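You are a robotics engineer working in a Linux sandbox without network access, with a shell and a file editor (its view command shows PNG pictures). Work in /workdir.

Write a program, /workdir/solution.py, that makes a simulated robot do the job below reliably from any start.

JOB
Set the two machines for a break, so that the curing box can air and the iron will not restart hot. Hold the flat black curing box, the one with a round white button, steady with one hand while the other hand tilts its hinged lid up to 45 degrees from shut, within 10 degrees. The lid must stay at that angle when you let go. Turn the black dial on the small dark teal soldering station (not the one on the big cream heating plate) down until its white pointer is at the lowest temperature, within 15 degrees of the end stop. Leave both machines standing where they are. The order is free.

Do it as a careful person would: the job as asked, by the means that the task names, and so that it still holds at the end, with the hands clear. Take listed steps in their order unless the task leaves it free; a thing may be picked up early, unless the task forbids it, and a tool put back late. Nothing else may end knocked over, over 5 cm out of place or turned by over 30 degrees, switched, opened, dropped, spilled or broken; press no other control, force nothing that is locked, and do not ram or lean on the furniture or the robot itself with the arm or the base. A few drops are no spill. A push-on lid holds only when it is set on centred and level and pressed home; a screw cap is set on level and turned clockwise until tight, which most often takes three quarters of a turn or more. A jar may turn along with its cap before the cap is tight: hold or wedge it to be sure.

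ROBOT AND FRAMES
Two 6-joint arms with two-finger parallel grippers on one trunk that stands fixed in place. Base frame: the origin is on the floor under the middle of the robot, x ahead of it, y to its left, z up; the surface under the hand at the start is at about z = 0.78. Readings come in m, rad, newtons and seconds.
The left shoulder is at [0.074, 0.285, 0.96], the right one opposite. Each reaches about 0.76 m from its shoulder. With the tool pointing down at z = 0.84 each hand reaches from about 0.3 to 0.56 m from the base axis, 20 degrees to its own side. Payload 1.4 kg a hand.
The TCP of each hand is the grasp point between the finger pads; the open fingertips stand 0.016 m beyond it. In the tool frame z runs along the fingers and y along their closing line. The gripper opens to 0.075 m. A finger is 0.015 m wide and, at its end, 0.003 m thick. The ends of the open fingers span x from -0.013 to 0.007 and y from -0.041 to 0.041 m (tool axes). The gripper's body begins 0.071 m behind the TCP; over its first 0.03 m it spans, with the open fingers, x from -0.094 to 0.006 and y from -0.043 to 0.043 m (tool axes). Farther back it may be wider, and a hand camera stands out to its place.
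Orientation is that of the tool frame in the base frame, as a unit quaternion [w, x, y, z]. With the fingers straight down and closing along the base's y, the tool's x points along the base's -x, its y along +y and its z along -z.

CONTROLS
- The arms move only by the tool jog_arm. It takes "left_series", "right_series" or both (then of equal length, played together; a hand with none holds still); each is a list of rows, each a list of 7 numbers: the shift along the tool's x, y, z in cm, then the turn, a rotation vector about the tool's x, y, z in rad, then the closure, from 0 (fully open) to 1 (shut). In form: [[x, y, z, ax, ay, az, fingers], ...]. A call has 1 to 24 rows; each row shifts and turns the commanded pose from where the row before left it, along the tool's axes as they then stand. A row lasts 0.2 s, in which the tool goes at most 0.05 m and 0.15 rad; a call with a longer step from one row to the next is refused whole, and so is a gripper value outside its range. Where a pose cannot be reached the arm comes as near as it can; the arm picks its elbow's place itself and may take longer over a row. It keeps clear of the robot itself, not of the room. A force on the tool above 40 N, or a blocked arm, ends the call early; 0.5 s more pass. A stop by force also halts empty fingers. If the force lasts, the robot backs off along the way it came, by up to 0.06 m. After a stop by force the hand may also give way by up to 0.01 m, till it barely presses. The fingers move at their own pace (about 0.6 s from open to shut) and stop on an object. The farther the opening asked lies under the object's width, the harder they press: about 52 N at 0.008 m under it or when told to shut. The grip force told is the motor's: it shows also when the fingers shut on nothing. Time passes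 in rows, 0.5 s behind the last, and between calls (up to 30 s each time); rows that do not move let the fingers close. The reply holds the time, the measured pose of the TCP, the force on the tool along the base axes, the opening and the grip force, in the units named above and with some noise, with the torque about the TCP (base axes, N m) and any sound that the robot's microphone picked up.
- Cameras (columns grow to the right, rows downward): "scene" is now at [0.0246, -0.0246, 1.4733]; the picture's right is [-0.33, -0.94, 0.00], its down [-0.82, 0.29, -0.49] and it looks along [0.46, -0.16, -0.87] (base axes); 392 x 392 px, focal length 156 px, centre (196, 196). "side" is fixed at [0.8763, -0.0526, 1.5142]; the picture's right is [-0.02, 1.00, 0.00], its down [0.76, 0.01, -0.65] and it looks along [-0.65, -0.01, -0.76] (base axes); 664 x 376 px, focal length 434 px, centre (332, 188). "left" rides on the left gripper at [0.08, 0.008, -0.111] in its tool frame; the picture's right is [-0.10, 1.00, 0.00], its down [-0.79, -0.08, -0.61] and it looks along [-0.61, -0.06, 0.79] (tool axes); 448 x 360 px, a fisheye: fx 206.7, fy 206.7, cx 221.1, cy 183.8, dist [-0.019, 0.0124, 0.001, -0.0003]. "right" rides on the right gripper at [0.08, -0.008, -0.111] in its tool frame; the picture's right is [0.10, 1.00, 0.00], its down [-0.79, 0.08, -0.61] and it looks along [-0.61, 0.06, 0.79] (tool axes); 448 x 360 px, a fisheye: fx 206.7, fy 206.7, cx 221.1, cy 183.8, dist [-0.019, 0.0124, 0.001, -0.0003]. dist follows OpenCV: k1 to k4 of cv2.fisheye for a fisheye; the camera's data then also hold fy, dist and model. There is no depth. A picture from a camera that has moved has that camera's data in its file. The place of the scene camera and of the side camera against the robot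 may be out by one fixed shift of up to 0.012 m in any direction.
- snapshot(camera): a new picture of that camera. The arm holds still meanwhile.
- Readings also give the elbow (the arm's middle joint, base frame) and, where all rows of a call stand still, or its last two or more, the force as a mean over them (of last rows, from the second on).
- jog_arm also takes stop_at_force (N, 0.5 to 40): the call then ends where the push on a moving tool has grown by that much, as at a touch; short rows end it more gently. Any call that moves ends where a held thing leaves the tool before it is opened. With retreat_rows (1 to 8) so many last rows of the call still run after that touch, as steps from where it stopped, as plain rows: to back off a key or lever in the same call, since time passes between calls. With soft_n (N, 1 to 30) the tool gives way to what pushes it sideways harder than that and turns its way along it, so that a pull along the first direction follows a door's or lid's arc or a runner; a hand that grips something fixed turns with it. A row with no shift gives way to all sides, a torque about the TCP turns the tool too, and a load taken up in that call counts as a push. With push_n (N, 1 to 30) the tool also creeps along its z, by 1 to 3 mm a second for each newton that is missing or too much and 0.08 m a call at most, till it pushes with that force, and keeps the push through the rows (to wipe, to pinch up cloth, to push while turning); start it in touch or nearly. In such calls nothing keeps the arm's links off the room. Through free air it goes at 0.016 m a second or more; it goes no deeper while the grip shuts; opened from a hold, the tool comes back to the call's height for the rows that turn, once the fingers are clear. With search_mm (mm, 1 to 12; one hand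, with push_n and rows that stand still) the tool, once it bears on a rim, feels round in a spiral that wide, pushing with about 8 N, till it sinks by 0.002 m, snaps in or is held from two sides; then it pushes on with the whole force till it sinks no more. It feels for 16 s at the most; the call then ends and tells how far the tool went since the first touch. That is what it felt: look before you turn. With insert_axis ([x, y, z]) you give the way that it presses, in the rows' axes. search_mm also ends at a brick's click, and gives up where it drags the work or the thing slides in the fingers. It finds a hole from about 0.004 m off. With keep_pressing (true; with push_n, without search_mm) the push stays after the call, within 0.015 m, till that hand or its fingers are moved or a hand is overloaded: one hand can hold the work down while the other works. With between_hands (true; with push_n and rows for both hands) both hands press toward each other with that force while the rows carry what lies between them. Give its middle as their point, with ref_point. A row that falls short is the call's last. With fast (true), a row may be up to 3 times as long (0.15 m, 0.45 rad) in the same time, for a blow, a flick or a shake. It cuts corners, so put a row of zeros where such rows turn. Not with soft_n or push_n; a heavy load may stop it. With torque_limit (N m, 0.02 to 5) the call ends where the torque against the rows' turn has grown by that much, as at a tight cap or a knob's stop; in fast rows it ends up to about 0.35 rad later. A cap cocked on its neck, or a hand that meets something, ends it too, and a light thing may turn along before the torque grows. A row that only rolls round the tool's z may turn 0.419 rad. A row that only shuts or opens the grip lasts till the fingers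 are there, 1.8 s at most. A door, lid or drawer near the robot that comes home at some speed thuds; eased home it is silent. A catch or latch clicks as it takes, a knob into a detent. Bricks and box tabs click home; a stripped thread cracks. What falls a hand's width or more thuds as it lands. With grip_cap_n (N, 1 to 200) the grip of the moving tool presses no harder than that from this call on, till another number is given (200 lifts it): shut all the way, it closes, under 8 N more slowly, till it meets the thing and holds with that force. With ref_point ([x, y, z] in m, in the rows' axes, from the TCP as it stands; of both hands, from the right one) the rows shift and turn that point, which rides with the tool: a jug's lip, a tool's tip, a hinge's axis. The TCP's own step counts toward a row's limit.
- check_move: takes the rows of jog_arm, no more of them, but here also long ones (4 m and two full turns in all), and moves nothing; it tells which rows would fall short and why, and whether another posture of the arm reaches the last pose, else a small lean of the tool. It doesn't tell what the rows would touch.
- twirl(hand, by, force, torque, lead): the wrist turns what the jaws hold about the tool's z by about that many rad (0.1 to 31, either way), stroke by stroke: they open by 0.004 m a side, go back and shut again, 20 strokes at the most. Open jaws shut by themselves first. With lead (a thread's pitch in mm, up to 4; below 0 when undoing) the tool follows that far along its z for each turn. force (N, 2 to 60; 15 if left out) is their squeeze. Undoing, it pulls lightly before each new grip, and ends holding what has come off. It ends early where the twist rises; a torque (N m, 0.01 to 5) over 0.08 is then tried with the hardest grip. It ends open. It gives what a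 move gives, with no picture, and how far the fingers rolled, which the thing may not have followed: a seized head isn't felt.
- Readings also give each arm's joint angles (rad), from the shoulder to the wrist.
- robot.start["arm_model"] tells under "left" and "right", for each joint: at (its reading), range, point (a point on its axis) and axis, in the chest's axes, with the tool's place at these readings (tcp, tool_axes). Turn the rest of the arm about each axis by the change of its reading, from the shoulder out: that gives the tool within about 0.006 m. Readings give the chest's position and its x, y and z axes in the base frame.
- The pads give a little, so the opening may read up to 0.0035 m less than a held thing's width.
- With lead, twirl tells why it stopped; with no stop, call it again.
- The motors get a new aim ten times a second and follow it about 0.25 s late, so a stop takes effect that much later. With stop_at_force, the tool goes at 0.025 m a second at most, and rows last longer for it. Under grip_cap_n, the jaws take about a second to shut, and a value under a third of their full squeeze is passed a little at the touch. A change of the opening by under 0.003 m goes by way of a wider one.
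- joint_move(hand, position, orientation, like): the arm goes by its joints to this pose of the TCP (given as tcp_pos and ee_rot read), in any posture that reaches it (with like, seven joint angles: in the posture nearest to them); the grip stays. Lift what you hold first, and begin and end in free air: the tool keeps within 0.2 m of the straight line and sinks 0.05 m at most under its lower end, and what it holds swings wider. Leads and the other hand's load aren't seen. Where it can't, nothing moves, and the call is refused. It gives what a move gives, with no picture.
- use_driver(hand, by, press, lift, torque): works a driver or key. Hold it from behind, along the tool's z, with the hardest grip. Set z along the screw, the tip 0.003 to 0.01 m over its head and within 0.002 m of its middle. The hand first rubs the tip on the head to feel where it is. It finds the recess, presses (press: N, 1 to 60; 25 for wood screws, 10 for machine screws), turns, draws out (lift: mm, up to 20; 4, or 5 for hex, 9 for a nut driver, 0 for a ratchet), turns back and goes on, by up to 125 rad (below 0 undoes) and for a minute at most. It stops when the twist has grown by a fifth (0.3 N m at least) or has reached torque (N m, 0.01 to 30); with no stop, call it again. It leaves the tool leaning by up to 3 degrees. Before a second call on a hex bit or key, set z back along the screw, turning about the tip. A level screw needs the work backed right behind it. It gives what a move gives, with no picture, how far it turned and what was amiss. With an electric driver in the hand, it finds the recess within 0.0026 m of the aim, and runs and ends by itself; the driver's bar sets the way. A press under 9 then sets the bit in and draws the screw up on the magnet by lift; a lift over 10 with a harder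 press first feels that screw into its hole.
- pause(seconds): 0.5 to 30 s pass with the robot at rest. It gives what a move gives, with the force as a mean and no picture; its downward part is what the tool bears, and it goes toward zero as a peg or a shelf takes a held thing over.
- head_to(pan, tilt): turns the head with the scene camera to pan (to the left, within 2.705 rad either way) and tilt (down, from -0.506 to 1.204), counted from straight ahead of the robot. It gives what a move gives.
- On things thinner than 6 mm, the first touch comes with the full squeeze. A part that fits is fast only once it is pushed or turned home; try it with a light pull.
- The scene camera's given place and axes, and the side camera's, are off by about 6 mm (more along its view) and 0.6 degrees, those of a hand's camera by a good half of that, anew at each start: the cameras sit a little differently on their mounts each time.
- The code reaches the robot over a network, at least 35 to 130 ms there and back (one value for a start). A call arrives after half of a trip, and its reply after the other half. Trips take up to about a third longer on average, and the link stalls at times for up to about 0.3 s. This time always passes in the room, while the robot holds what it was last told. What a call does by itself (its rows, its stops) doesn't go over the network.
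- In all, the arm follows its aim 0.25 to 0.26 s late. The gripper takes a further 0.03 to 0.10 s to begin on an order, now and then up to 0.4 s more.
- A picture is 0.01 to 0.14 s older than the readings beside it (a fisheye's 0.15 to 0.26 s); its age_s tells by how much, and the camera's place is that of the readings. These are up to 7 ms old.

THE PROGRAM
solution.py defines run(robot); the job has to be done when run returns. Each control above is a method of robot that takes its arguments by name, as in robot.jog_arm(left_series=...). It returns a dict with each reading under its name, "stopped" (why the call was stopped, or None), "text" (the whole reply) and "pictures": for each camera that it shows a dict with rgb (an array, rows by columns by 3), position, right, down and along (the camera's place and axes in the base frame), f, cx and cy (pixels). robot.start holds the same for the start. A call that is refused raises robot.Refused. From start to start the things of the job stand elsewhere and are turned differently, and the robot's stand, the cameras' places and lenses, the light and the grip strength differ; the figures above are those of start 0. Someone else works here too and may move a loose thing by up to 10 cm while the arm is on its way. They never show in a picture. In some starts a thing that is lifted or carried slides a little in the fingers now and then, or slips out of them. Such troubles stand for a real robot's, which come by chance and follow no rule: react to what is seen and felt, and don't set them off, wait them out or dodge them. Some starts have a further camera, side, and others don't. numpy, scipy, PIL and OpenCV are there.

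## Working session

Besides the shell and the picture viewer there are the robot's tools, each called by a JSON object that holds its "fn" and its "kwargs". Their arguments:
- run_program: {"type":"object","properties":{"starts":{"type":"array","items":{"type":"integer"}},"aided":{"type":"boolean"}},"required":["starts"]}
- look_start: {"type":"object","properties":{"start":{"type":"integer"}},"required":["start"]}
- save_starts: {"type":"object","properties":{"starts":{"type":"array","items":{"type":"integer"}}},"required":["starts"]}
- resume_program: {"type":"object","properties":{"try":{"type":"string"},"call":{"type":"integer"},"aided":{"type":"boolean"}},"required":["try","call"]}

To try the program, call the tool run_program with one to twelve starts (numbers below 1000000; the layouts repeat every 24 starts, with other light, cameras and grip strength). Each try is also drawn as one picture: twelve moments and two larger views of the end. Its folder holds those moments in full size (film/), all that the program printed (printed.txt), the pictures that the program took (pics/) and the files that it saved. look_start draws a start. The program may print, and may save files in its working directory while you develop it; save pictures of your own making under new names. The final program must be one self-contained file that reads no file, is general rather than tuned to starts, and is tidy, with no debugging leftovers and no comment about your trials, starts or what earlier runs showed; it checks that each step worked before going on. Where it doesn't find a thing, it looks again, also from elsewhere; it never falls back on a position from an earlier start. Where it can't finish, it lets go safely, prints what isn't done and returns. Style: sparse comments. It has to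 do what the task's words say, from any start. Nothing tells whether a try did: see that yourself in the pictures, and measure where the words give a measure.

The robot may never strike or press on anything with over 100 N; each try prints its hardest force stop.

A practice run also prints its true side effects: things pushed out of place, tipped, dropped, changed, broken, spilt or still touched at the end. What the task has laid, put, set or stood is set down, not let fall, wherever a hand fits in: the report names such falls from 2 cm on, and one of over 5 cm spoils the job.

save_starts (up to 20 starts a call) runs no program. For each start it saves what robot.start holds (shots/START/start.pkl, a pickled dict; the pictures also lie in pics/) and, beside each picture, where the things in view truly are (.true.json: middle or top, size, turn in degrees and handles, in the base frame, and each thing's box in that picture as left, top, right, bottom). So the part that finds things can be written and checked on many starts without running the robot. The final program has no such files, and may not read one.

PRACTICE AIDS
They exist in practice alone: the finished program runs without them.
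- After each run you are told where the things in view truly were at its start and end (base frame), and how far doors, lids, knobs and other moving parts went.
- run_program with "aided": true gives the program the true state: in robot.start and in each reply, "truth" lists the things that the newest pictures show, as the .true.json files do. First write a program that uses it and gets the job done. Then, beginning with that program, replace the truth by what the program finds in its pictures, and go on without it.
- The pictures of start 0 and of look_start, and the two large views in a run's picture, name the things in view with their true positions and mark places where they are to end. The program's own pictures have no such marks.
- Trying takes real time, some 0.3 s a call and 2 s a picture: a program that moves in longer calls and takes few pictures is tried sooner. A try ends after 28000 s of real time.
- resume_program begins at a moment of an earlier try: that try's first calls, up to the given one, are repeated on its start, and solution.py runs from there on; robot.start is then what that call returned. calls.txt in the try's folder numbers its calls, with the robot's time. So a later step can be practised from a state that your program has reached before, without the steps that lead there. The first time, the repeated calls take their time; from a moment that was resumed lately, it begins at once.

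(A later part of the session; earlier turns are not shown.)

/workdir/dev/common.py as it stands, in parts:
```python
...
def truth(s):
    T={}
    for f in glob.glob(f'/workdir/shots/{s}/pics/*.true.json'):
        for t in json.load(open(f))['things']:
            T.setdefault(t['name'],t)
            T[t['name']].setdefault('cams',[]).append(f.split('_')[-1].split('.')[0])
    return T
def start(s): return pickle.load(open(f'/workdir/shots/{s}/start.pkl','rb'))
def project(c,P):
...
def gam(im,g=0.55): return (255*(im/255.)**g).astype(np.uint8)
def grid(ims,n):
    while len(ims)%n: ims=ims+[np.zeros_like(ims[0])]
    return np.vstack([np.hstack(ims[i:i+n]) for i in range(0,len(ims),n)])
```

View /workdir/dev/out/ortho.png

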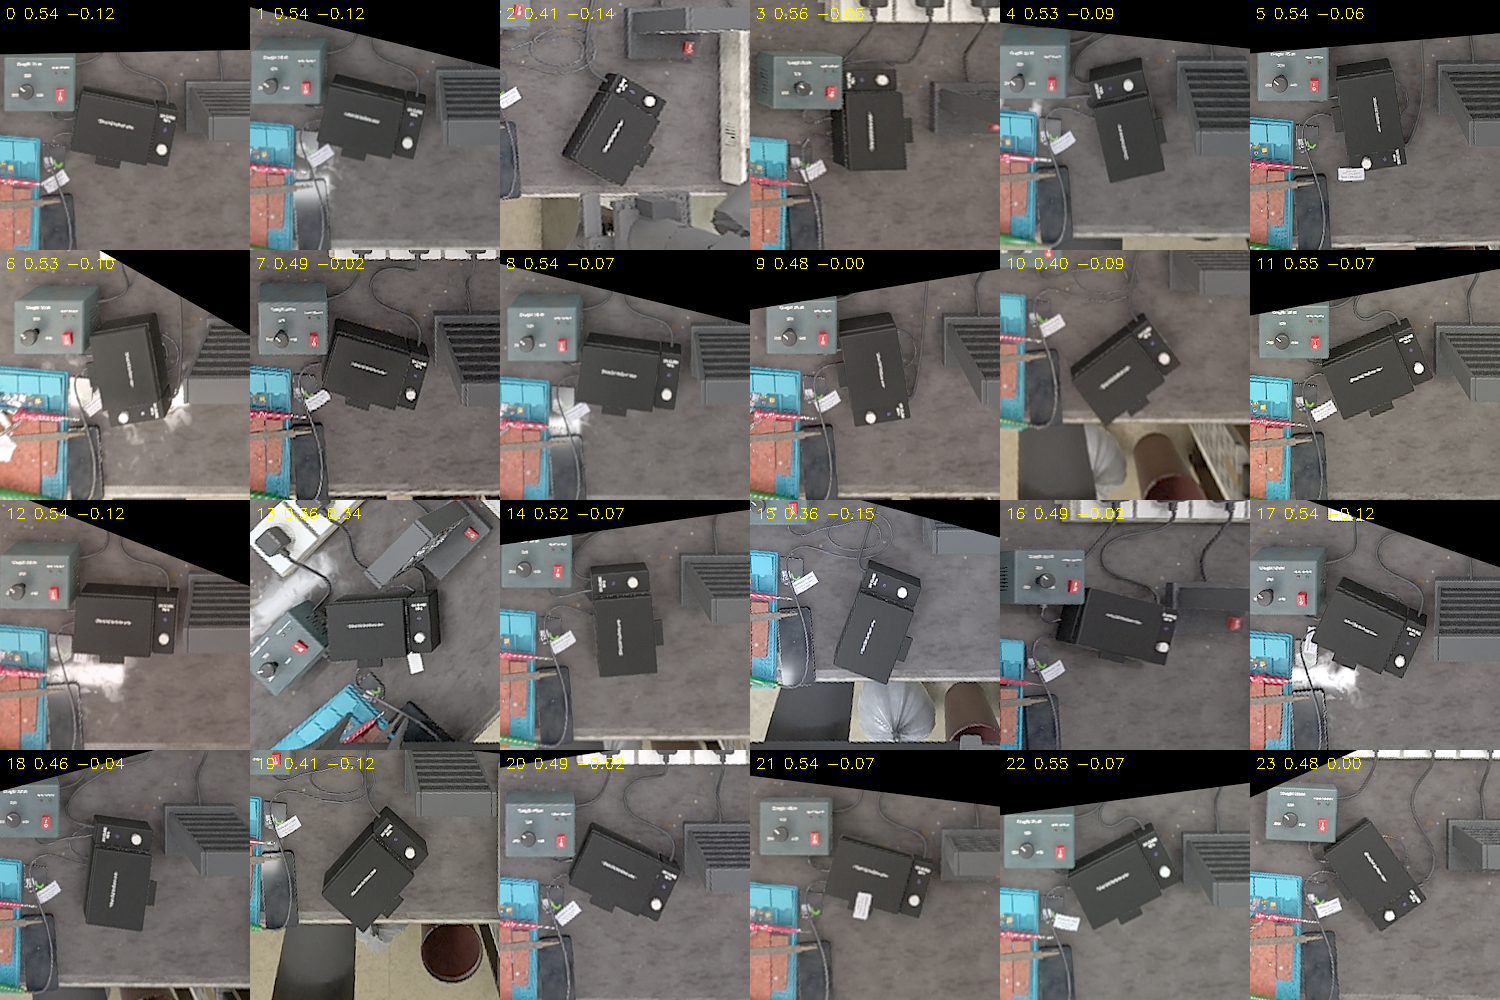

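View /workdir/dev/out/zoom.png

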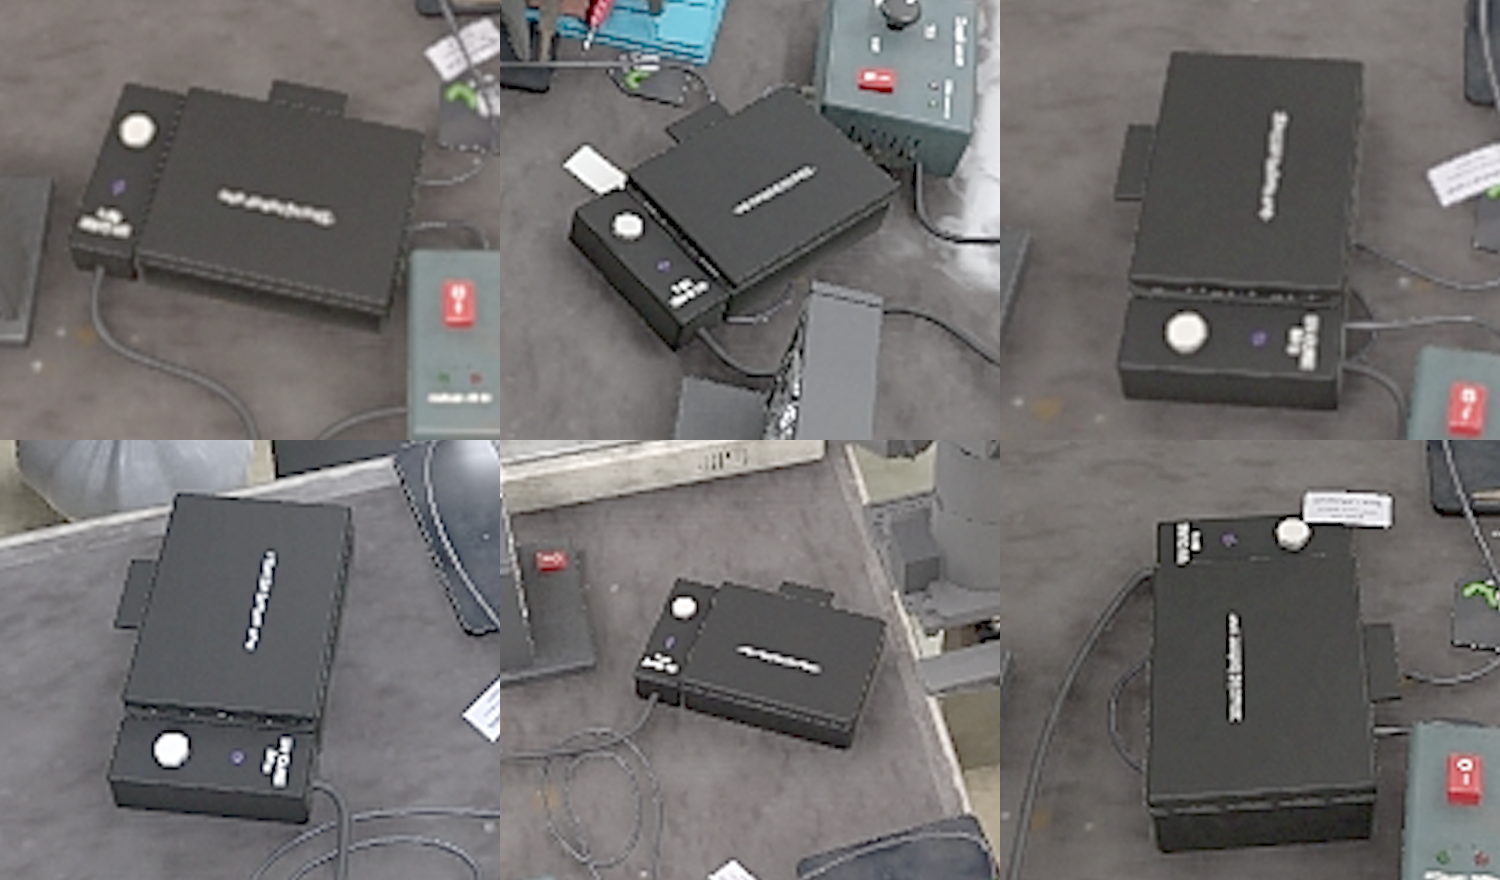

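```bash
cd /workdir/dev; cat > kin0.py <<'E'
from common import *
from scipy.spatial.transform import Rotation as Rot
np.set_printoptions(precision=4,suppress=True,linewidth=150)
def fk(m,q):
    R=np.eye(3); t=np.zeros(3); P=[];A=[]
    for i in range(7):
        p=np.array(m['point'][i]); a=np.array(m['axis'][i])
        P.append(R@p+t); A.append(R@a)
        Ri=Rot.from_rotvec(a*(q[i]-m['at'][i])).as_matrix()
        t=t+R@(p-Ri@p); R=R@Ri
    return R@np.array(m['tcp'])+t, R@np.array(m['tool_axes']).T, np.array(P),np.array(A)
if __name__=='__main__':
  for s in (0,13):
    d=start(s)
    for h in('left','right'):
        m=d['arm_model'][h]
        q=d[h+'_ee_rot']; print(Rot.from_quat(q,scalar_first=True).as_matrix()-np.array(m['tool_axes']).T)
        p,R,P,A=fk(m,[0,0,0,np.pi/2,0,np.pi/2,0])
        print(s,h,d[h+'_joint angles'],d['chest axes'],p);print(R);print(np.hstack([P,A]))
E
python kin0.py; python -c "
from common import *
for s in range(24):
    T=truth(s)
    print(s,[(n,T[n]['centre'],T[n].get('axis'),T[n].get('top_z')) for n in T if 'fan' in n or 'label' in n])
"
```

```text
[[ 0.      0.0003 -0.0005]
 [ 0.0003 -0.     -0.001 ]
 [ 0.0005 -0.0011  0.    ]]
0 left [0.824, 0.415, 0.0, 1.239, 1.48, 1.576, 0.82] [[1.0, -0.0002, 0.0], [0.0002, 1.0, 0.0], [0.0, 0.0, 1.0]] [0.5653 0.3    0.28  ]
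[[ 0.     -0.      1.    ]
 [ 0.0001  1.     -0.    ]
 [-1.      0.0001  0.    ]]
[[ 0.06    0.3    -0.0409  0.      0.     -1.    ]
 [ 0.08    0.3     0.      0.      1.      0.    ]
 [ 0.08    0.3     0.      0.      0.      0.    ]
 [ 0.08    0.3     0.264   0.      1.      0.    ]
 [ 0.325   0.3     0.324   0.      1.     -0.    ]
 [ 0.399   0.3     0.3634 -0.      0.      1.    ]
 [ 0.4343  0.3     0.324  -1.      0.     -0.    ]]
[[ 0.     -0.0001  0.0013]
 [-0.0002 -0.     -0.0013]
 [-0.0013 -0.0013  0.    ]]
0 right [0.243, 0.18, 0.0, 1.552, 1.405, 1.562, 0.243] [[1.0, -0.0002, 0.0], [0.0002, 1.0, 0.0], [0.0, 0.0, 1.0]] [ 0.5653 -0.2999  0.2799]
[[-0.0002 -0.0001  1.    ]
 [ 0.0001  1.      0.0001]
 [-1.      0.     -0.0002]]
[[ 0.06   -0.3    -0.0409  0.      0.      1.    ]
 [ 0.08   -0.3     0.     -0.0001  1.      0.    ]
 [ 0.08   -0.3     0.      0.      0.      0.    ]
 [ 0.08   -0.3     0.264  -0.0001  1.     -0.    ]
 [ 0.325  -0.3     0.3239 -0.0001  1.     -0.    ]
 [ 0.399  -0.3     0.3634 -0.0002 -0.     -1.    ]
 [ 0.4343 -0.3     0.3239  1.      0.0001 -0.0002]]
[[ 0.0017  0.0001  0.002 ]
 [ 0.0056 -0.0016  0.0061]
 [ 0.0003  0.0087  0.0018]]
13 left [0.007, -0.901, 0.0, 2.857, 0.494, 1.59, -0.264] [[1.0, -0.0008, 0.0024], [0.0008, 1.0, 0.0091], [-0.0024, -0.0091, 1.0]] [0.568  0.3104 0.2758]
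[[-0.0024 -0.0001  1.    ]
 [-0.009   1.      0.0001]
 [-0.9999 -0.009  -0.0024]]
[[ 0.0619  0.3074 -0.0438 -0.0024 -0.0091 -1.    ]
 [ 0.082   0.3078 -0.003  -0.0002  0.9999 -0.0091]
 [ 0.082   0.3078 -0.003   0.      0.      0.    ]
 [ 0.0827  0.3102  0.261  -0.0002  0.9999 -0.0091]
 [ 0.3277  0.3107  0.3204 -0.0002  0.9999 -0.0091]
 [ 0.4019  0.3112  0.3598  0.0024  0.009   1.    ]
 [ 0.4371  0.3108  0.3201 -1.     -0.0001  0.0024]]
[[ 0.      0.001   0.0004]
 [ 0.006   0.0018  0.0059]
 [-0.0027  0.0081  0.0002]]
13 right [0.007, -0.895, 0.0, 2.852, 0.482, 1.59, -0.267] [[1.0, -0.0008, 0.0024], [0.0008, 1.0, 0.0091], [-0.0024, -0.0091, 1.0]] [ 0.5679 -0.2896  0.2812]
[[-0.0025 -0.0001  1.    ]
 [-0.0092  0.9999  0.0001]
 [-1.     -0.0092 -0.0026]]
[[ 0.0619 -0.2925 -0.0384  0.0024  0.0091  1.    ]
 [ 0.082  -0.2921  0.0025 -0.0001  0.9999 -0.0091]
 [ 0.082  -0.2921  0.0025  0.      0.      0.    ]
 [ 0.0826 -0.2897  0.2664 -0.0001  0.9999 -0.0091]
 [ 0.3277 -0.2892  0.3258 -0.0001  0.9999 -0.0091]
 [ 0.4018 -0.2888  0.3651 -0.0026 -0.0091 -1.    ]
 [ 0.437  -0.2892  0.3255  1.      0.0001 -0.0026]]
0 [('paper warranty label', [0.443, -0.008, 0.781], None, 0.782)]
1 []
2 [('paper warranty label', [0.464, 0.024, 0.783], None, 0.785)]
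3 []
4 [('paper warranty label', [0.464, 0.024, 0.783], None, 0.785)]
5 [('paper warranty label', [0.451, -0.026, 0.812], None, 0.814)]
6 [('paper warranty label', [0.458, -0.028, 0.781], None, 0.782)]
7 [('paper warranty label', [0.414, 0.074, 0.783], None, 0.785)]
8 []
9 [('paper warranty label', [0.413, 0.072, 0.783], None, 0.784)]
10 []
11 [('paper warranty label', [0.459, 0.014, 0.781], None, 0.782)]
12 []
13 [('paper warranty label', [0.287, 0.3, 0.781], None, 0.783)]
14 [('paper warranty label', [0.464, 0.023, 0.783], None, 0.785)]
15 [('paper warranty label', [0.414, -0.026, 0.783], None, 0.785)]
16 []
17 []
18 [('paper warranty label', [0.41, 0.073, 0.783], None, 0.785)]
19 [('paper warranty label', [0.464, 0.024, 0.783], None, 0.785)]
20 [('paper warranty label', [0.409, 0.069, 0.781], None, 0.782)]
21 [('paper warranty label', [0.497, -0.042, 0.823], None, 0.824)]
22 [('paper warranty label', [0.462, 0.021, 0.783], None, 0.784)]
23 [('paper warranty label', [0.413, 0.074, 0.783], None, 0.785), ('fan rotor', [0.535, -0.18, 0.847], [1.0, 0.0, 0.0], None)]
```

```bash
cd /workdir; cat > dev/base.py <<'E'
import numpy as np, cv2, pickle
from scipy.spatial.transform import Rotation as Rot
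np.set_printoptions(precision=4,suppress=True,linewidth=170)
def rot(v): return Rot.from_rotvec(v).as_matrix()
def rv(R): return Rot.from_matrix(R).as_rotvec()
def rz(a): return rot([0,0,a])
def ry(a): return rot([0,a,0])
DOWN=np.diag([-1.,1,-1])
def tool(az,tilt,roll=0):
    az,tilt,roll=np.radians([az,tilt,roll])
    return rz(az)@ry(-tilt)@DOWN@rz(roll)
def pose(r,h): return np.array(r[h+'_tcp_pos']),Rot.from_quat(r[h+'_ee_rot'],scalar_first=True).as_matrix()
def ik(h,p,R):
    s=1 if h=='left' else -1
    W=p-0.1663*R[:,2]-0.044*R[:,0]-np.array([0.06,0.3*s,0.96])
    yaw=np.arctan2(W[1],W[0]); M=rz(-yaw)@R
    z=M[:,2]; a5=np.arcsin(np.clip(z[1],-1,1)); pit=np.arctan2(-z[2],z[0])
    N=(ry(pit)@rz(a5)).T@M
    a6=np.arctan2(N[2,1],N[1,1])
    r=np.hypot(W[0],W[1])-0.02-0.074*np.cos(pit); hh=W[2]+0.074*np.sin(pit)
    d=np.hypot(r,hh); l1=.264; l2=np.hypot(.245,.06)
    c=(d*d-l1*l1-l2*l2)/(2*l1*l2); e=np.arccos(np.clip(c,-1,1))
    q2=np.arctan2(r,hh)-np.arctan2(l2*np.sin(e),l1+l2*np.cos(e)); q3=e+np.arctan2(.06,.245)
    q4=pit-q2-(q3-np.pi/2)
    return np.array([-s*yaw,q2,0,q3,q4,np.pi/2+s*a5,-s*a6]),d
class Rig:
    def __init__(s,robot):
        s.robot=robot; s.r=robot.start; s.cmd={h:pose(s.r,h) for h in('left','right')}; s.g={h:0. for h in s.cmd}; s.log=[]
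        s.truth={}; s.note(s.r,'start')
    def note(s,r,tag):
        if 'left_tcp_pos' in r: s.r=r
        for t in r.get('truth') or []: s.truth[t['name']]=t
        s.log.append((tag,r,dict(s.cmd)))
    def rows(s,h,p,R,g,step=0.03,ang=0.12,n=None):
        p0,R0=s.cmd[h]; w=rv(R0.T@R)
        n=n or max(1,int(np.ceil(max(np.linalg.norm(p-p0)/step,np.linalg.norm(w)/ang))))
        return [[*(100*(R0@rot(w*i/n)).T@(p-p0)/n),*(w/n),g] for i in range(n)]
    def go(s,h,p,R=None,g=None,step=0.03,ang=0.12,**kw):
        p=np.array(p,float); R=s.cmd[h][1] if R is None else R
        if g is not None: s.g[h]=g
        rows=[[float(x) for x in r] for r in s.rows(h,p,R,s.g[h],step,ang)]
        for i in range(0,len(rows),24):
            r=s.robot.jog_arm(**{h+'_series':rows[i:i+24]},**kw)
            if r['stopped']: print('STOP',r['stopped']); break
        s.cmd[h]=(p,R); s.note(r,'go')
        pm,Rm=pose(r,h)
        print(f"t={r['time']:.1f}",h,'cmd',p,'err mm',np.round(1000*(pm-p),1),'deg',np.round(np.degrees(rv(Rm@R.T)),1),'F',r[h+'_contact_force'],'w',r[h+'_grip_width'],list(r['pictures']))
        return r
    def snap(s,c,tag=''):
        r=s.robot.snapshot(camera=c); s.note(r,'snap '+c+' '+tag); return r
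    def save(s): pickle.dump(s.log,open('log.pkl','wb'))
E
cat > dev/e1.py <<'E'
def run(robot):
    g=Rig(robot)
    print([a for a in dir(robot) if not a.startswith('_')])
    b=np.array(g.truth['UV curing box']['centre']); d=np.array(g.truth['temperature dial']['centre'])
    r=g.go('left',[0.33,0.2,1.0],tool(-20,10)); print(r['text']); print(r.keys())
    print(ik('left',*pose(r,'left')),r['left_joint angles'])
    r=g.snap('left'); print(r['text']); print(r.keys())
    for i in range(2): g.go('left',g.cmd['left'][0])
    for dz in (0.12,0.05):
        g.go('left',d+[-0.02,0.01,dz],tool(-25,45)); g.snap('left')
    g.go('left',d+[-0.1,0.04,0.08],tool(-25,20)); g.snap('left'); g.snap('side')
    g.go('left',[0.33,0.2,1.0],tool(-20,10))
    for off,R in (([0,0,0.16],tool(15,15)),([0.03,0,0.10],tool(15,10)),([0.05,0,0.065],tool(15,5)),([0.0,0.0,0.08],tool(60,25)),([0.03,-0.03,0.075],tool(60,15))):
        g.go('right',b+off,R); g.snap('right')
    g.go('right',b+[0,0,0.12],tool(15,0),g=1); g.snap('right'); g.snap('side');g.snap('scene')
    r=robot.check_move(right_series=[[0,0,-5,0,0,0,1],[-40,0,0,0,0,0,1]]); print(r)
    r=robot.check_move(right_series=[[8,0,-8,0,0,0,1]]+[[0,4,0,0,0,0,1]]*9); print(r)
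    r=robot.check_move(right_series=[[8,0,-8,0,0,0,1]]); print(r)
    g.save()
E
cat dev/base.py dev/e1.py > solution.py
```

```text
(no output)
```

{"fn": "run_program", "kwargs": {"starts": [2], "aided": true}}

```text
start 2: the program ran to its end; ended at 22 s after 29 calls; force stops 0; side effects: none; picture: runs/003_start2/film.png
truly, at the start (base frame, m): UV curing box middle [0.414, -0.142, 0.795], turned -30.0 degrees; curing box lid middle [0.399, -0.134, 0.815], turned to -0.0 degrees (shut 0.0, open 100.0); temperature dial middle [0.614, 0.083, 0.839], turned to 70.0 degrees (shut 0.0, open 240.0); small black phone middle [0.361, 0.037, 0.784], turned -86.0 degrees; heating plate dial middle [0.355, -0.365, 0.836], turned to 0.0 degrees (shut 0.0, open 240.0); soldering iron middle [0.321, 0.153, 0.795], turned -101.0 degrees; wide rubber offcut middle [0.39, 0.096, 0.785], turned 0.0 degrees; flat file middle [0.412, 0.098, 0.789], turned -83.0 degrees; heating plate switch middle [0.357, -0.432, 0.827], turned to -12.0 degrees (shut -12.0, open 12.0); paper warranty label middle [0.464, 0.024, 0.783], its own corners [[0.446, 0.036, 0.784], [0.464, 0.001, 0.78], [0.482, 0.011, 0.781], [0.463, 0.046, 0.784]], 100% lying open; red precision screwdriver middle [0.448, 0.093, 0.793], turned -97.0 degrees; tin heat shield middle [0.392, 0.173, 0.788], turned -90.0 degrees; tweezers arm middle [0.411, 0.173, 0.793], turned to -0.0 degrees (shut 0.0, open 5.0); curved tweezers middle [0.413, 0.182, 0.792], turned -55.0 degrees; spare part pack middle [0.481, 0.045, 0.782], turned 0.0 degrees; screen heating plate middle [0.45, -0.39, 0.806], turned -90.0 degrees
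truly, at the end (base frame, m): UV curing box middle [0.414, -0.142, 0.795], turned -30.0 degrees; curing box lid middle [0.399, -0.134, 0.815], turned to -0.0 degrees (shut 0.0, open 100.0); temperature dial middle [0.614, 0.083, 0.839], turned to 70.0 degrees (shut 0.0, open 240.0); curing box button middle [0.459, -0.189, 0.811], slid to -0.0 (shut 0.0, open 0.002); soldering iron cord middle [0.498, -0.023, 0.785]; fan rotor middle [0.585, -0.23, 0.847], turned to -0.0 degrees (shut 0.0, open 360.0); soldering iron middle [0.321, 0.153, 0.795], turned -101.0 degrees; fume fan middle [0.57, -0.23, 0.842], turned -90.0 degrees; paper warranty label middle [0.464, 0.024, 0.783], its own corners [[0.446, 0.036, 0.784], [0.464, 0.001, 0.78], [0.482, 0.011, 0.781], [0.463, 0.046, 0.784]], 100% lying open; red soldering pad middle [0.372, 0.22, 0.785], turned -92.0 degrees; fume fan switch middle [0.546, -0.265, 0.796], turned to -12.0 degrees (shut -12.0, open 12.0); tin heat shield middle [0.392, 0.173, 0.788], turned -90.0 degrees; blue phone mainboard middle [0.325, 0.27, 0.79], turned -73.0 degrees; tweezers arm middle [0.411, 0.173, 0.793], turned to -0.0 degrees (shut 0.0, open 5.0); small black phone middle [0.361, 0.037, 0.784], turned -86.0 degrees; key flex strip middle [0.408, 0.203, 0.788], turned -42.0 degrees
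truly, parts that move: curing box lid turns from 0 (shut) to 100 (open) degrees: -0 at the start, -0 to -0 on the way, -0 at the end; temperature dial turns from 0 (shut) to 240 (open) degrees: 70 at the start, 70 to 70 on the way, 70 at the end; heating plate dial turns from 0 (shut) to 240 (open) degrees: 0 at the start, 0 to 0 on the way, 0 at the end; heating plate switch turns from -12 (shut) to 12 (open) degrees: -12 at the start, -12 to -12 on the way, -12 at the end; tweezers arm turns from 0 (shut) to 5 (open) degrees: -0 at the start, -0 to -0 on the way, -0 at the end; soldering station switch turns from -12 (shut) to 12 (open) degrees: -12 at the start, -12 to -12 on the way, -12 at the end; right mat lid turns from 0 (shut) to 130 (open) degrees: -0 at the start, -0 to -0 on the way, -0 at the end; middle mat lid turns from 0 (shut) to 130 (open) degrees: -0 at the start, -0 to -0 on the way, -0 at the end
rature dial', 'centre': [0.614, 0.083, 0.839], 'handles': [[0.614, 0.083, 0.842]], 'moves': 'turns', 'axis': [0.0, 0.0, -1.0], 'pivot': [0.614, 0.083, 0.828], 'now': 70.0, 'shut_open': [0.0, 240.0]}, {'name': 'curing box button', 'centre': [0.459, -0.189, 0.811], 'handles': [[0.459, -0.189, 0.814]], 'moves': 'slides', 'axis': [0.0, 0.0, -1.0], 'now': -0.0, 'shut_open': [0.0, 0.002]}, {'name': 'soldering iron cord', 'centre': [0.498, -0.023, 0.785], 'corners': [[0.571, 0.045, 0.794], [0.303, 0.066, 0.793], [0.304, 0.029, 0.791], [0.565, -0.113, 0.782]], 'top_z': 0.794}, {'name': 'fan rotor', 'centre': [0.585, -0.23, 0.847], 'moves': 'turns', 'axis': [1.0, 0.0, 0.0], 'pivot': [0.585, -0.23, 0.847], 'now': -0.0, 'shut_open': [0.0, 360.0]}, {'name': 'soldering iron', 'centre': [0.321, 0.153, 0.795], 'size': [0.179, 0.015, 0.015], 'yaw': -101.0, 'tilt': 6, 'foot_top_z':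 [0.784, 0.805]}, {'name': 'fume fan', 'centre': [0.57, -0.23, 0.842], 'size': [0.12, 0.085, 0.124], 'yaw': -90.0, 'tilt': 0, 'foot_top_z': [0.78, 0.904]}, {'name': 'paper warranty label', 'centre': [0.464, 0.024, 0.783], 'corners': [[0.482, 0.011, 0.781], [0.463, 0.046, 0.784], [0.446, 0.036, 0.784], [0.464, 0.001, 0.78]], 'top_z': 0.785, 'own_corners': [[0.446, 0.036, 0.784], [0.464, 0.001, 0.78], [0.482, 0.011, 0.781], [0.463, 0.046, 0.784]], 'lies_open': 1.0}, {'name': 'red soldering pad', 'centre': [0.372, 0.22, 0.785], 'size': [0.224, 0.166, 0.005], 'yaw': -92.0, 'tilt': 0, 'foot_top_z': [0.783, 0.788]}, {'name': 'fume fan switch', 'centre': [0.546, -0.265, 0.796], 'handles': [[0.545, -0.265, 0.8]], 'moves': 'turns', 'axis': [0.0, 1.0, 0.0], 'pivot': [0.546, -0.265, 0.794], 'now': -12.0, 'shut_open': [-12.0, 12.0]}, {'name': 'tin heat shield', 'centre': [0.392, 0.173, 0.788], 'size': [0.045, 0.045, 0.001], 'yaw': -90.0, 'tilt': 0, 'foot_top_z': [0.788, 0.789]}, {'name': 'blue phone mainboard', 'centre': [0.325, 0.27, 0.79], 'size': [0.063, 0.045, 0.004], 'yaw': -73.0, 'tilt': 0, 'foot_top_z': [0.788, 0.792]}, {'name': 'tweezers arm', 'centre': [0.411, 0.173, 0.793], 'moves': 'turns', 'axis': [-0.15, -0.1, -0.98], 'pivot': [0.446, 0.132, 0.792], 'now': -0.0, 'shut_open': [0.0, 5.0]}, {'name': 'small black phone', 'centre': [0.361, 0.037, 0.784], 'size': [0.056, 0.128, 0.008], 'yaw': -86.0, 'tilt': 0, 'foot_top_z': [0.78, 0.788]}, {'name': 'key flex strip', 'centre': [0.408, 0.203, 0.788], 'size': [0.027, 0.009, 0.001], 'yaw': -42.0, 'tilt': 0, 'foot_top_z': [0.788, 0.789]}], 'pictures': {}}
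```

```bash
cd /workdir; ls runs/003_start2 runs/003_start2/pics; cut -c1-330 runs/003_start2/printed.txt; head -5 runs/003_start2/calls.txt | cut -c1-200
```

```text
runs/003_start2:
calls.txt
film
film.png
log.pkl
pics
printed.txt
solution.py

runs/003_start2/pics:
000_left.json
000_left.png
000_right.json
000_right.png
000_scene.json
000_scene.png
000_side.json
000_side.png
002_left.json
002_left.png
007_left.json
007_left.png
009_left.json
009_left.png
011_left.json
011_left.png
012_side.json
012_side.png
016_right.json
016_right.png
018_right.json
018_right.png
020_right.json
020_right.png
023_right.json
023_right.png
025_right.json
025_right.png
027_right.json
027_right.png
028_side.json
028_side.png
029_scene.json
029_scene.png
['Refused', 'start']
t=2.1 left cmd [0.33 0.2  1.  ] err mm [ 0.7 -0.4 -0.9] deg [0.3 0.5 0. ] F [4.9, -2.3, 2.8] w 0.075 []
time: 2.1
left_tcp_pos: [0.3307, 0.1996, 0.9991]
left_ee_rot: [0.081, 0.173, 0.982, -0.013]
left_contact_force: [4.9, -2.3, 2.8]
left_moment: [0.09, 0.05, 0.06]
left_grip_width: 0.075
left_grip_force: 0.0
left_joint angles: [0.356, 0.082, 0.0, 1.649, 1.246, 1.573, 0.007]
left_elbow: [0.0979, 0.2872, 1.2238]
right_tcp_pos: [0.3059, -0.2467, 1.0327]
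right_ee_rot: [-0.005, 0.001, 1.0, 0.0]
right_contact_force: [-0.3, 0.5, -0.3]
right_moment: [-0.01, 0.03, 0.01]
right_grip_width: 0.075
right_grip_force: 0.0
right_joint angles: [0.18, 0.115, 0.0, 1.496, 1.541, 1.569, 0.183]
right_elbow: [0.1085, -0.2925, 1.2213]
left joints allow a turn about the tool's z of: [2.094, -2.094]
chest position: [0.0, -0.0001, 0.96]
chest axes: [[1.0, 0.0, 0.0], [0.0, 1.0, 0.0], [0.0, 0.0, 1.0]]
head pan, tilt: [-0.04, 0.97]
dict_keys(['stopped', 'text', 'time', 'left_tcp_pos', 'left_ee_rot', 'left_contact_force', 'left_moment', 'left_grip_width', 'left_grip_force', 'left_joint angles', 'left_elbow', 'right_tcp_pos', 'right_ee_rot', 'right_contact_force', 'right_moment', 'right_grip_width', 'right_grip_force', 'right_joint angles', 'right_elbow', "l
(array([0.3562, 0.0813, 0.    , 1.6494, 1.2468, 1.5745, 0.0071]), np.float64(0.39337787285614845)) [0.356, 0.082, 0.0, 1.649, 1.246, 1.573, 0.007]
taken
dict_keys(['stopped', 'text', 'taken', 'truth', 'pictures'])
t=3.0 left cmd [0.33 0.2  1.  ] err mm [ 0.5 -0.4 -0.9] deg [0.3 0.5 0. ] F [2.9, -1.9, 1.2] w 0.075 []
t=3.8 left cmd [0.33 0.2  1.  ] err mm [ 0.5 -0.4 -0.9] deg [0.3 0.5 0. ] F [3.5, -2.0, 2.2] w 0.075 []
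t=6.4 left cmd [0.594 0.093 0.959] err mm [-1.6  1.9  2.3] deg [ 0.2 -0.   0.5] F [-10.6, 3.6, -2.7] w 0.075 []
t=7.7 left cmd [0.594 0.093 0.889] err mm [ 0.8 -0.1  9.1] deg [ 0.1 -0.5  0.3] F [1.5, -0.6, 2.7] w 0.075 []
t=9.5 left cmd [0.514 0.123 0.919] err mm [0.  1.  3.9] deg [-0.3 -0.5  0.1] F [-10.2, 4.7, -3.2] w 0.075 []
t=11.9 left cmd [0.33 0.2  1.  ] err mm [ 1.6 -2.6 -0.9] deg [-0.2 -0.2 -0.5] F [-0.3, -1.0, 0.5] w 0.075 []
t=13.7 right cmd [ 0.414 -0.142  0.955] err mm [-4.5 -0.9  0.5] deg [ 0.3  0.8 -0.7] F [-7.5, -2.9, -3.3] w 0.075 []
t=14.9 right cmd [ 0.444 -0.142  0.895] err mm [-5.2 -1.1  1.9] deg [-0.4  0.5 -0. ] F [-6.8, -2.4, -1.4] w 0.075 []
t=16.0 right cmd [ 0.464 -0.142  0.86 ] err mm [-1.2  0.6  1.8] deg [-0.2 -0.2 -0. ] F [-8.3, -2.7, 0.0] w 0.075 []
t=18.3 right cmd [ 0.414 -0.142  0.875] err mm [ 0.2 -0.7 -3. ] deg [-0.5  0.8 -0.4] F [4.5, 0.9, 1.1] w 0.075 []
t=19.4 right cmd [ 0.444 -0.172  0.87 ] err mm [-2.1  1.1  2.2] deg [ 0.2 -0.3  0. ] F [-5.4, -0.7, 0.3] w 0.075 []
t=21.5 right cmd [ 0.414 -0.142  0.915] err mm [ 0.2 -1.   1.2] deg [ 0.4 -0.3  0.1] F [-8.3, -3.9, -2.5] w 0.0 []
{'stopped': None, 'text': 'right hand would fall short: row 2 (row 2: joint 4 at its end (1 is at the shoulder); short by 0.381 m and 0.0 rad; no clear posture reaches the last pose from here)', 'right hand would fall short': 'row 2 (row 2: joint 4 at its end (1 is at the shoulder); short by 0.381 m and 0.0 rad; no clear posture
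{'stopped': None, 'text': 'right hand would fall short: row 6, 7, 8, 9, 10 (row 6: joint 4 at its end (1 is at the shoulder); short by 0.04 m and 0.0 rad; no clear posture reaches the last pose from here; it does with the tool turned by [0.454, -0.262, 0.0] rad about the base axes)', 'right hand would fall short': 'row 6, 7, 8, 
{'stopped': None, 'text': 'every row is in reach', 'every row is in reach': '', 'truth': [{'name': 'UV curing box', 'centre': [0.414, -0.142, 0.795], 'size': [0.158, 0.092, 0.03], 'yaw': -30.0, 'tilt': 0, 'foot_top_z': [0.78, 0.81]}, {'name': 'curing box lid', 'centre': [0.399, -0.134, 0.815], 'handles': [[0.372, -0.181, 0.816]]
1 2.1 s jog_arm
2 2.2 s snapshot
3 3.0 s jog_arm
4 3.8 s jog_arm
5 6.4 s jog_arm
```

View /workdir/runs/003_start2/film.png

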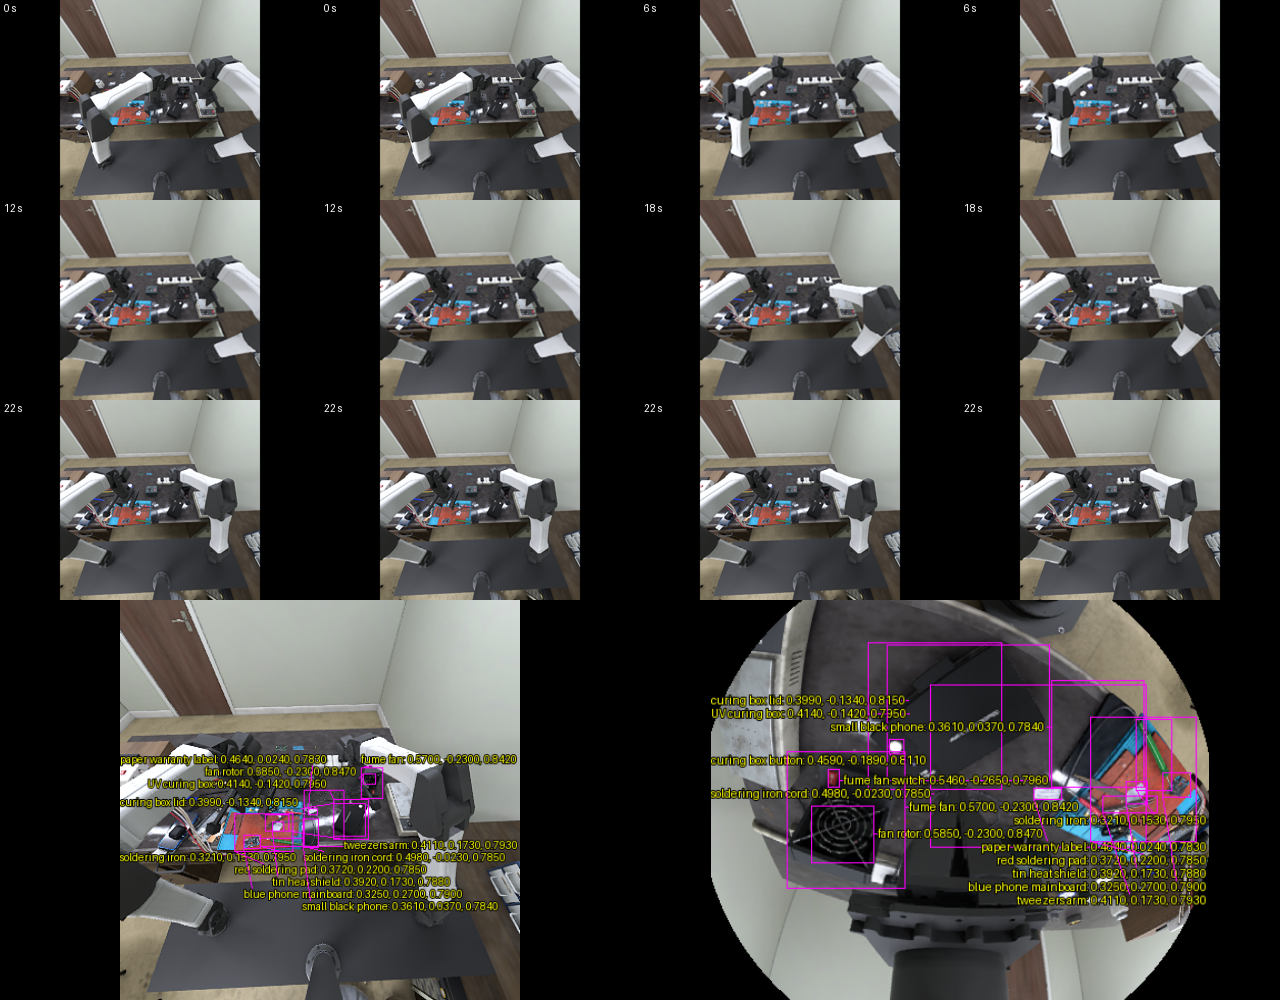

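```bash
cd /workdir/dev; cat >> common.py <<'E'
def pic(path):
    c=json.load(open(path+'.json')); c['rgb']=cv2.imread(path+'.png')[:,:,::-1].copy()
    for k in('position','right','down','along'): c[k]=np.array(c[k])
    return c
def boxframe(T):
    l=T['curing box lid']; a=np.array(l['axis']); u=-a/np.linalg.norm(a); b=T['UV curing box']
    y=np.radians(b['yaw']); u2=np.array([np.cos(y),np.sin(y),u[2]]); u=u+u2; u/=np.linalg.norm(u)
    v=np.cross([0,0,1],u); v/=np.linalg.norm(v); w=np.cross(u,v)
    return np.array(b['centre'])+0.015*w,np.array([u,v,w]).T
E
python -c "
from common import *
ims=[]
for n in ['007_left','009_left','011_left','018_right','020_right','023_right']:
    c=pic('../runs/003_start2/pics/'+n)
    im=gam(c['rgb'],.6)[:,:,::-1]
    im=cv2.resize(im,None,fx=1.8,fy=1.8,interpolation=cv2.INTER_CUBIC)
    for P in ([0.614,0.083,0.848],[0.459,-0.189,0.813]):
        u=project(c,P)*1.8; cv2.circle(im,(int(u[0]),int(u[1])),2,(0,255,0),-1)
    ims.append(im[0:520,140:660])
cv2.imwrite('out/a.png',grid(ims,3))
"
```

```text
(no output)
```

View /workdir/dev/out/a.png

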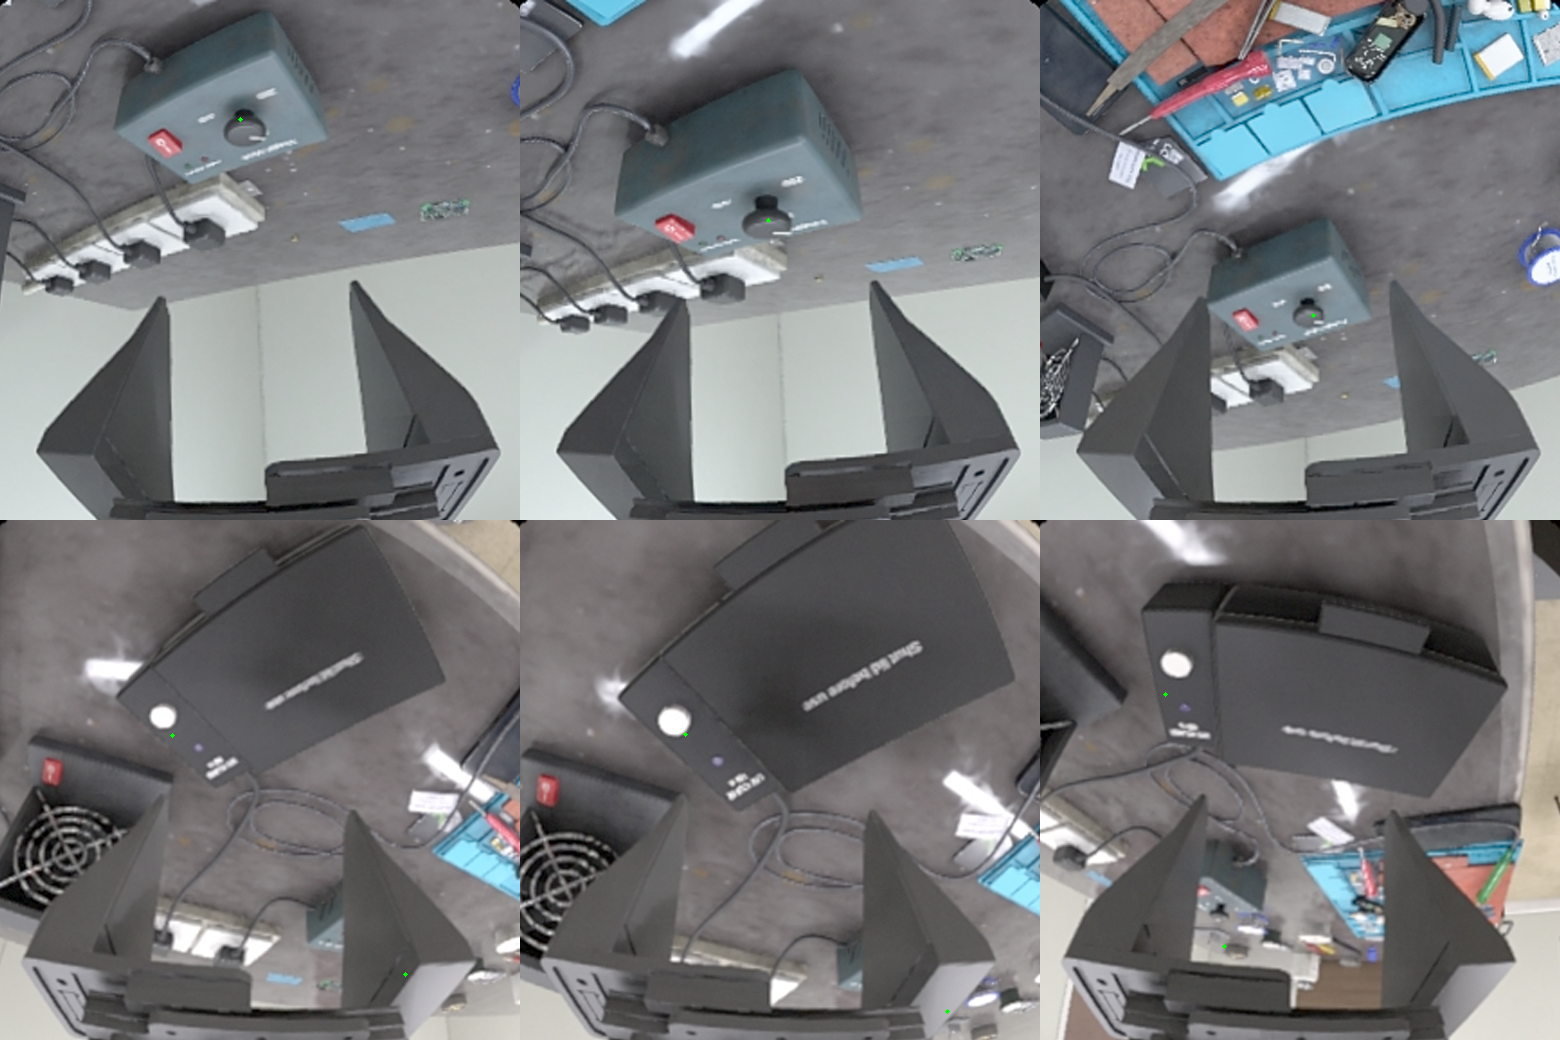

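```bash
cd /workdir; cat > dev/e2.py <<'E'
def run(robot):
    g=Rig(robot)
    b=np.array(g.truth['UV curing box']['centre']); d=np.array(g.truth['temperature dial']['centre'])
    g.go('left',[0.36,0.22,1.0],tool(-20,10))
    for off,R in (([0.08,0.0,0.075],tool(15,-15)),([0.0,-0.01,0.07],tool(70,15)),([-0.03,-0.06,0.07],tool(70,35)),([0.0,0.03,0.07],tool(110,10)),([0.0,-0.02,0.07],tool(-60,10)),([0.04,-0.04,0.07],tool(-60,0))):
        g.go('right',b+off,R); g.snap('right')
    g.go('right',[0.36,-0.2,0.98],tool(0,0))
    g.go('right',[0.30,-0.3,1.0],tool(0,0))
    for off,R in (([-0.01,0,0.06],tool(-25,25)),([-0.03,0.02,0.05],tool(60,0)),([-0.02,0.03,0.04],tool(80,-10)),([-0.03,0.02,0.05],tool(-25,22)),([-0.05,-0.02,0.05],tool(-110,0)),([-0.04,-0.03,0.04],tool(-135,-10))):
        g.go('left',d+off,R); g.snap('left')
    g.go('left',[0.36,0.1,1.0],tool(-60,20))
    g.go('left',[0.36,0.02,1.05],tool(-90,45))
    g.go('right',[0.32,-0.15,0.95],tool(0,0)); g.snap('left'); g.snap('side')
    g.go('right',[0.32,-0.15,0.95],tool(0,0),g=1); g.snap('left'); g.snap('right')
    g.go('right',[0.36,-0.19,0.95],tool(90,0),g=1); g.snap('left'); g.snap('side')
    g.go('right',[0.36,-0.19,0.95],tool(90,0),g=0); g.snap('left')
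    g.save()
E
cat dev/base.py dev/e2.py > solution.py
```

```text
(no output)
```

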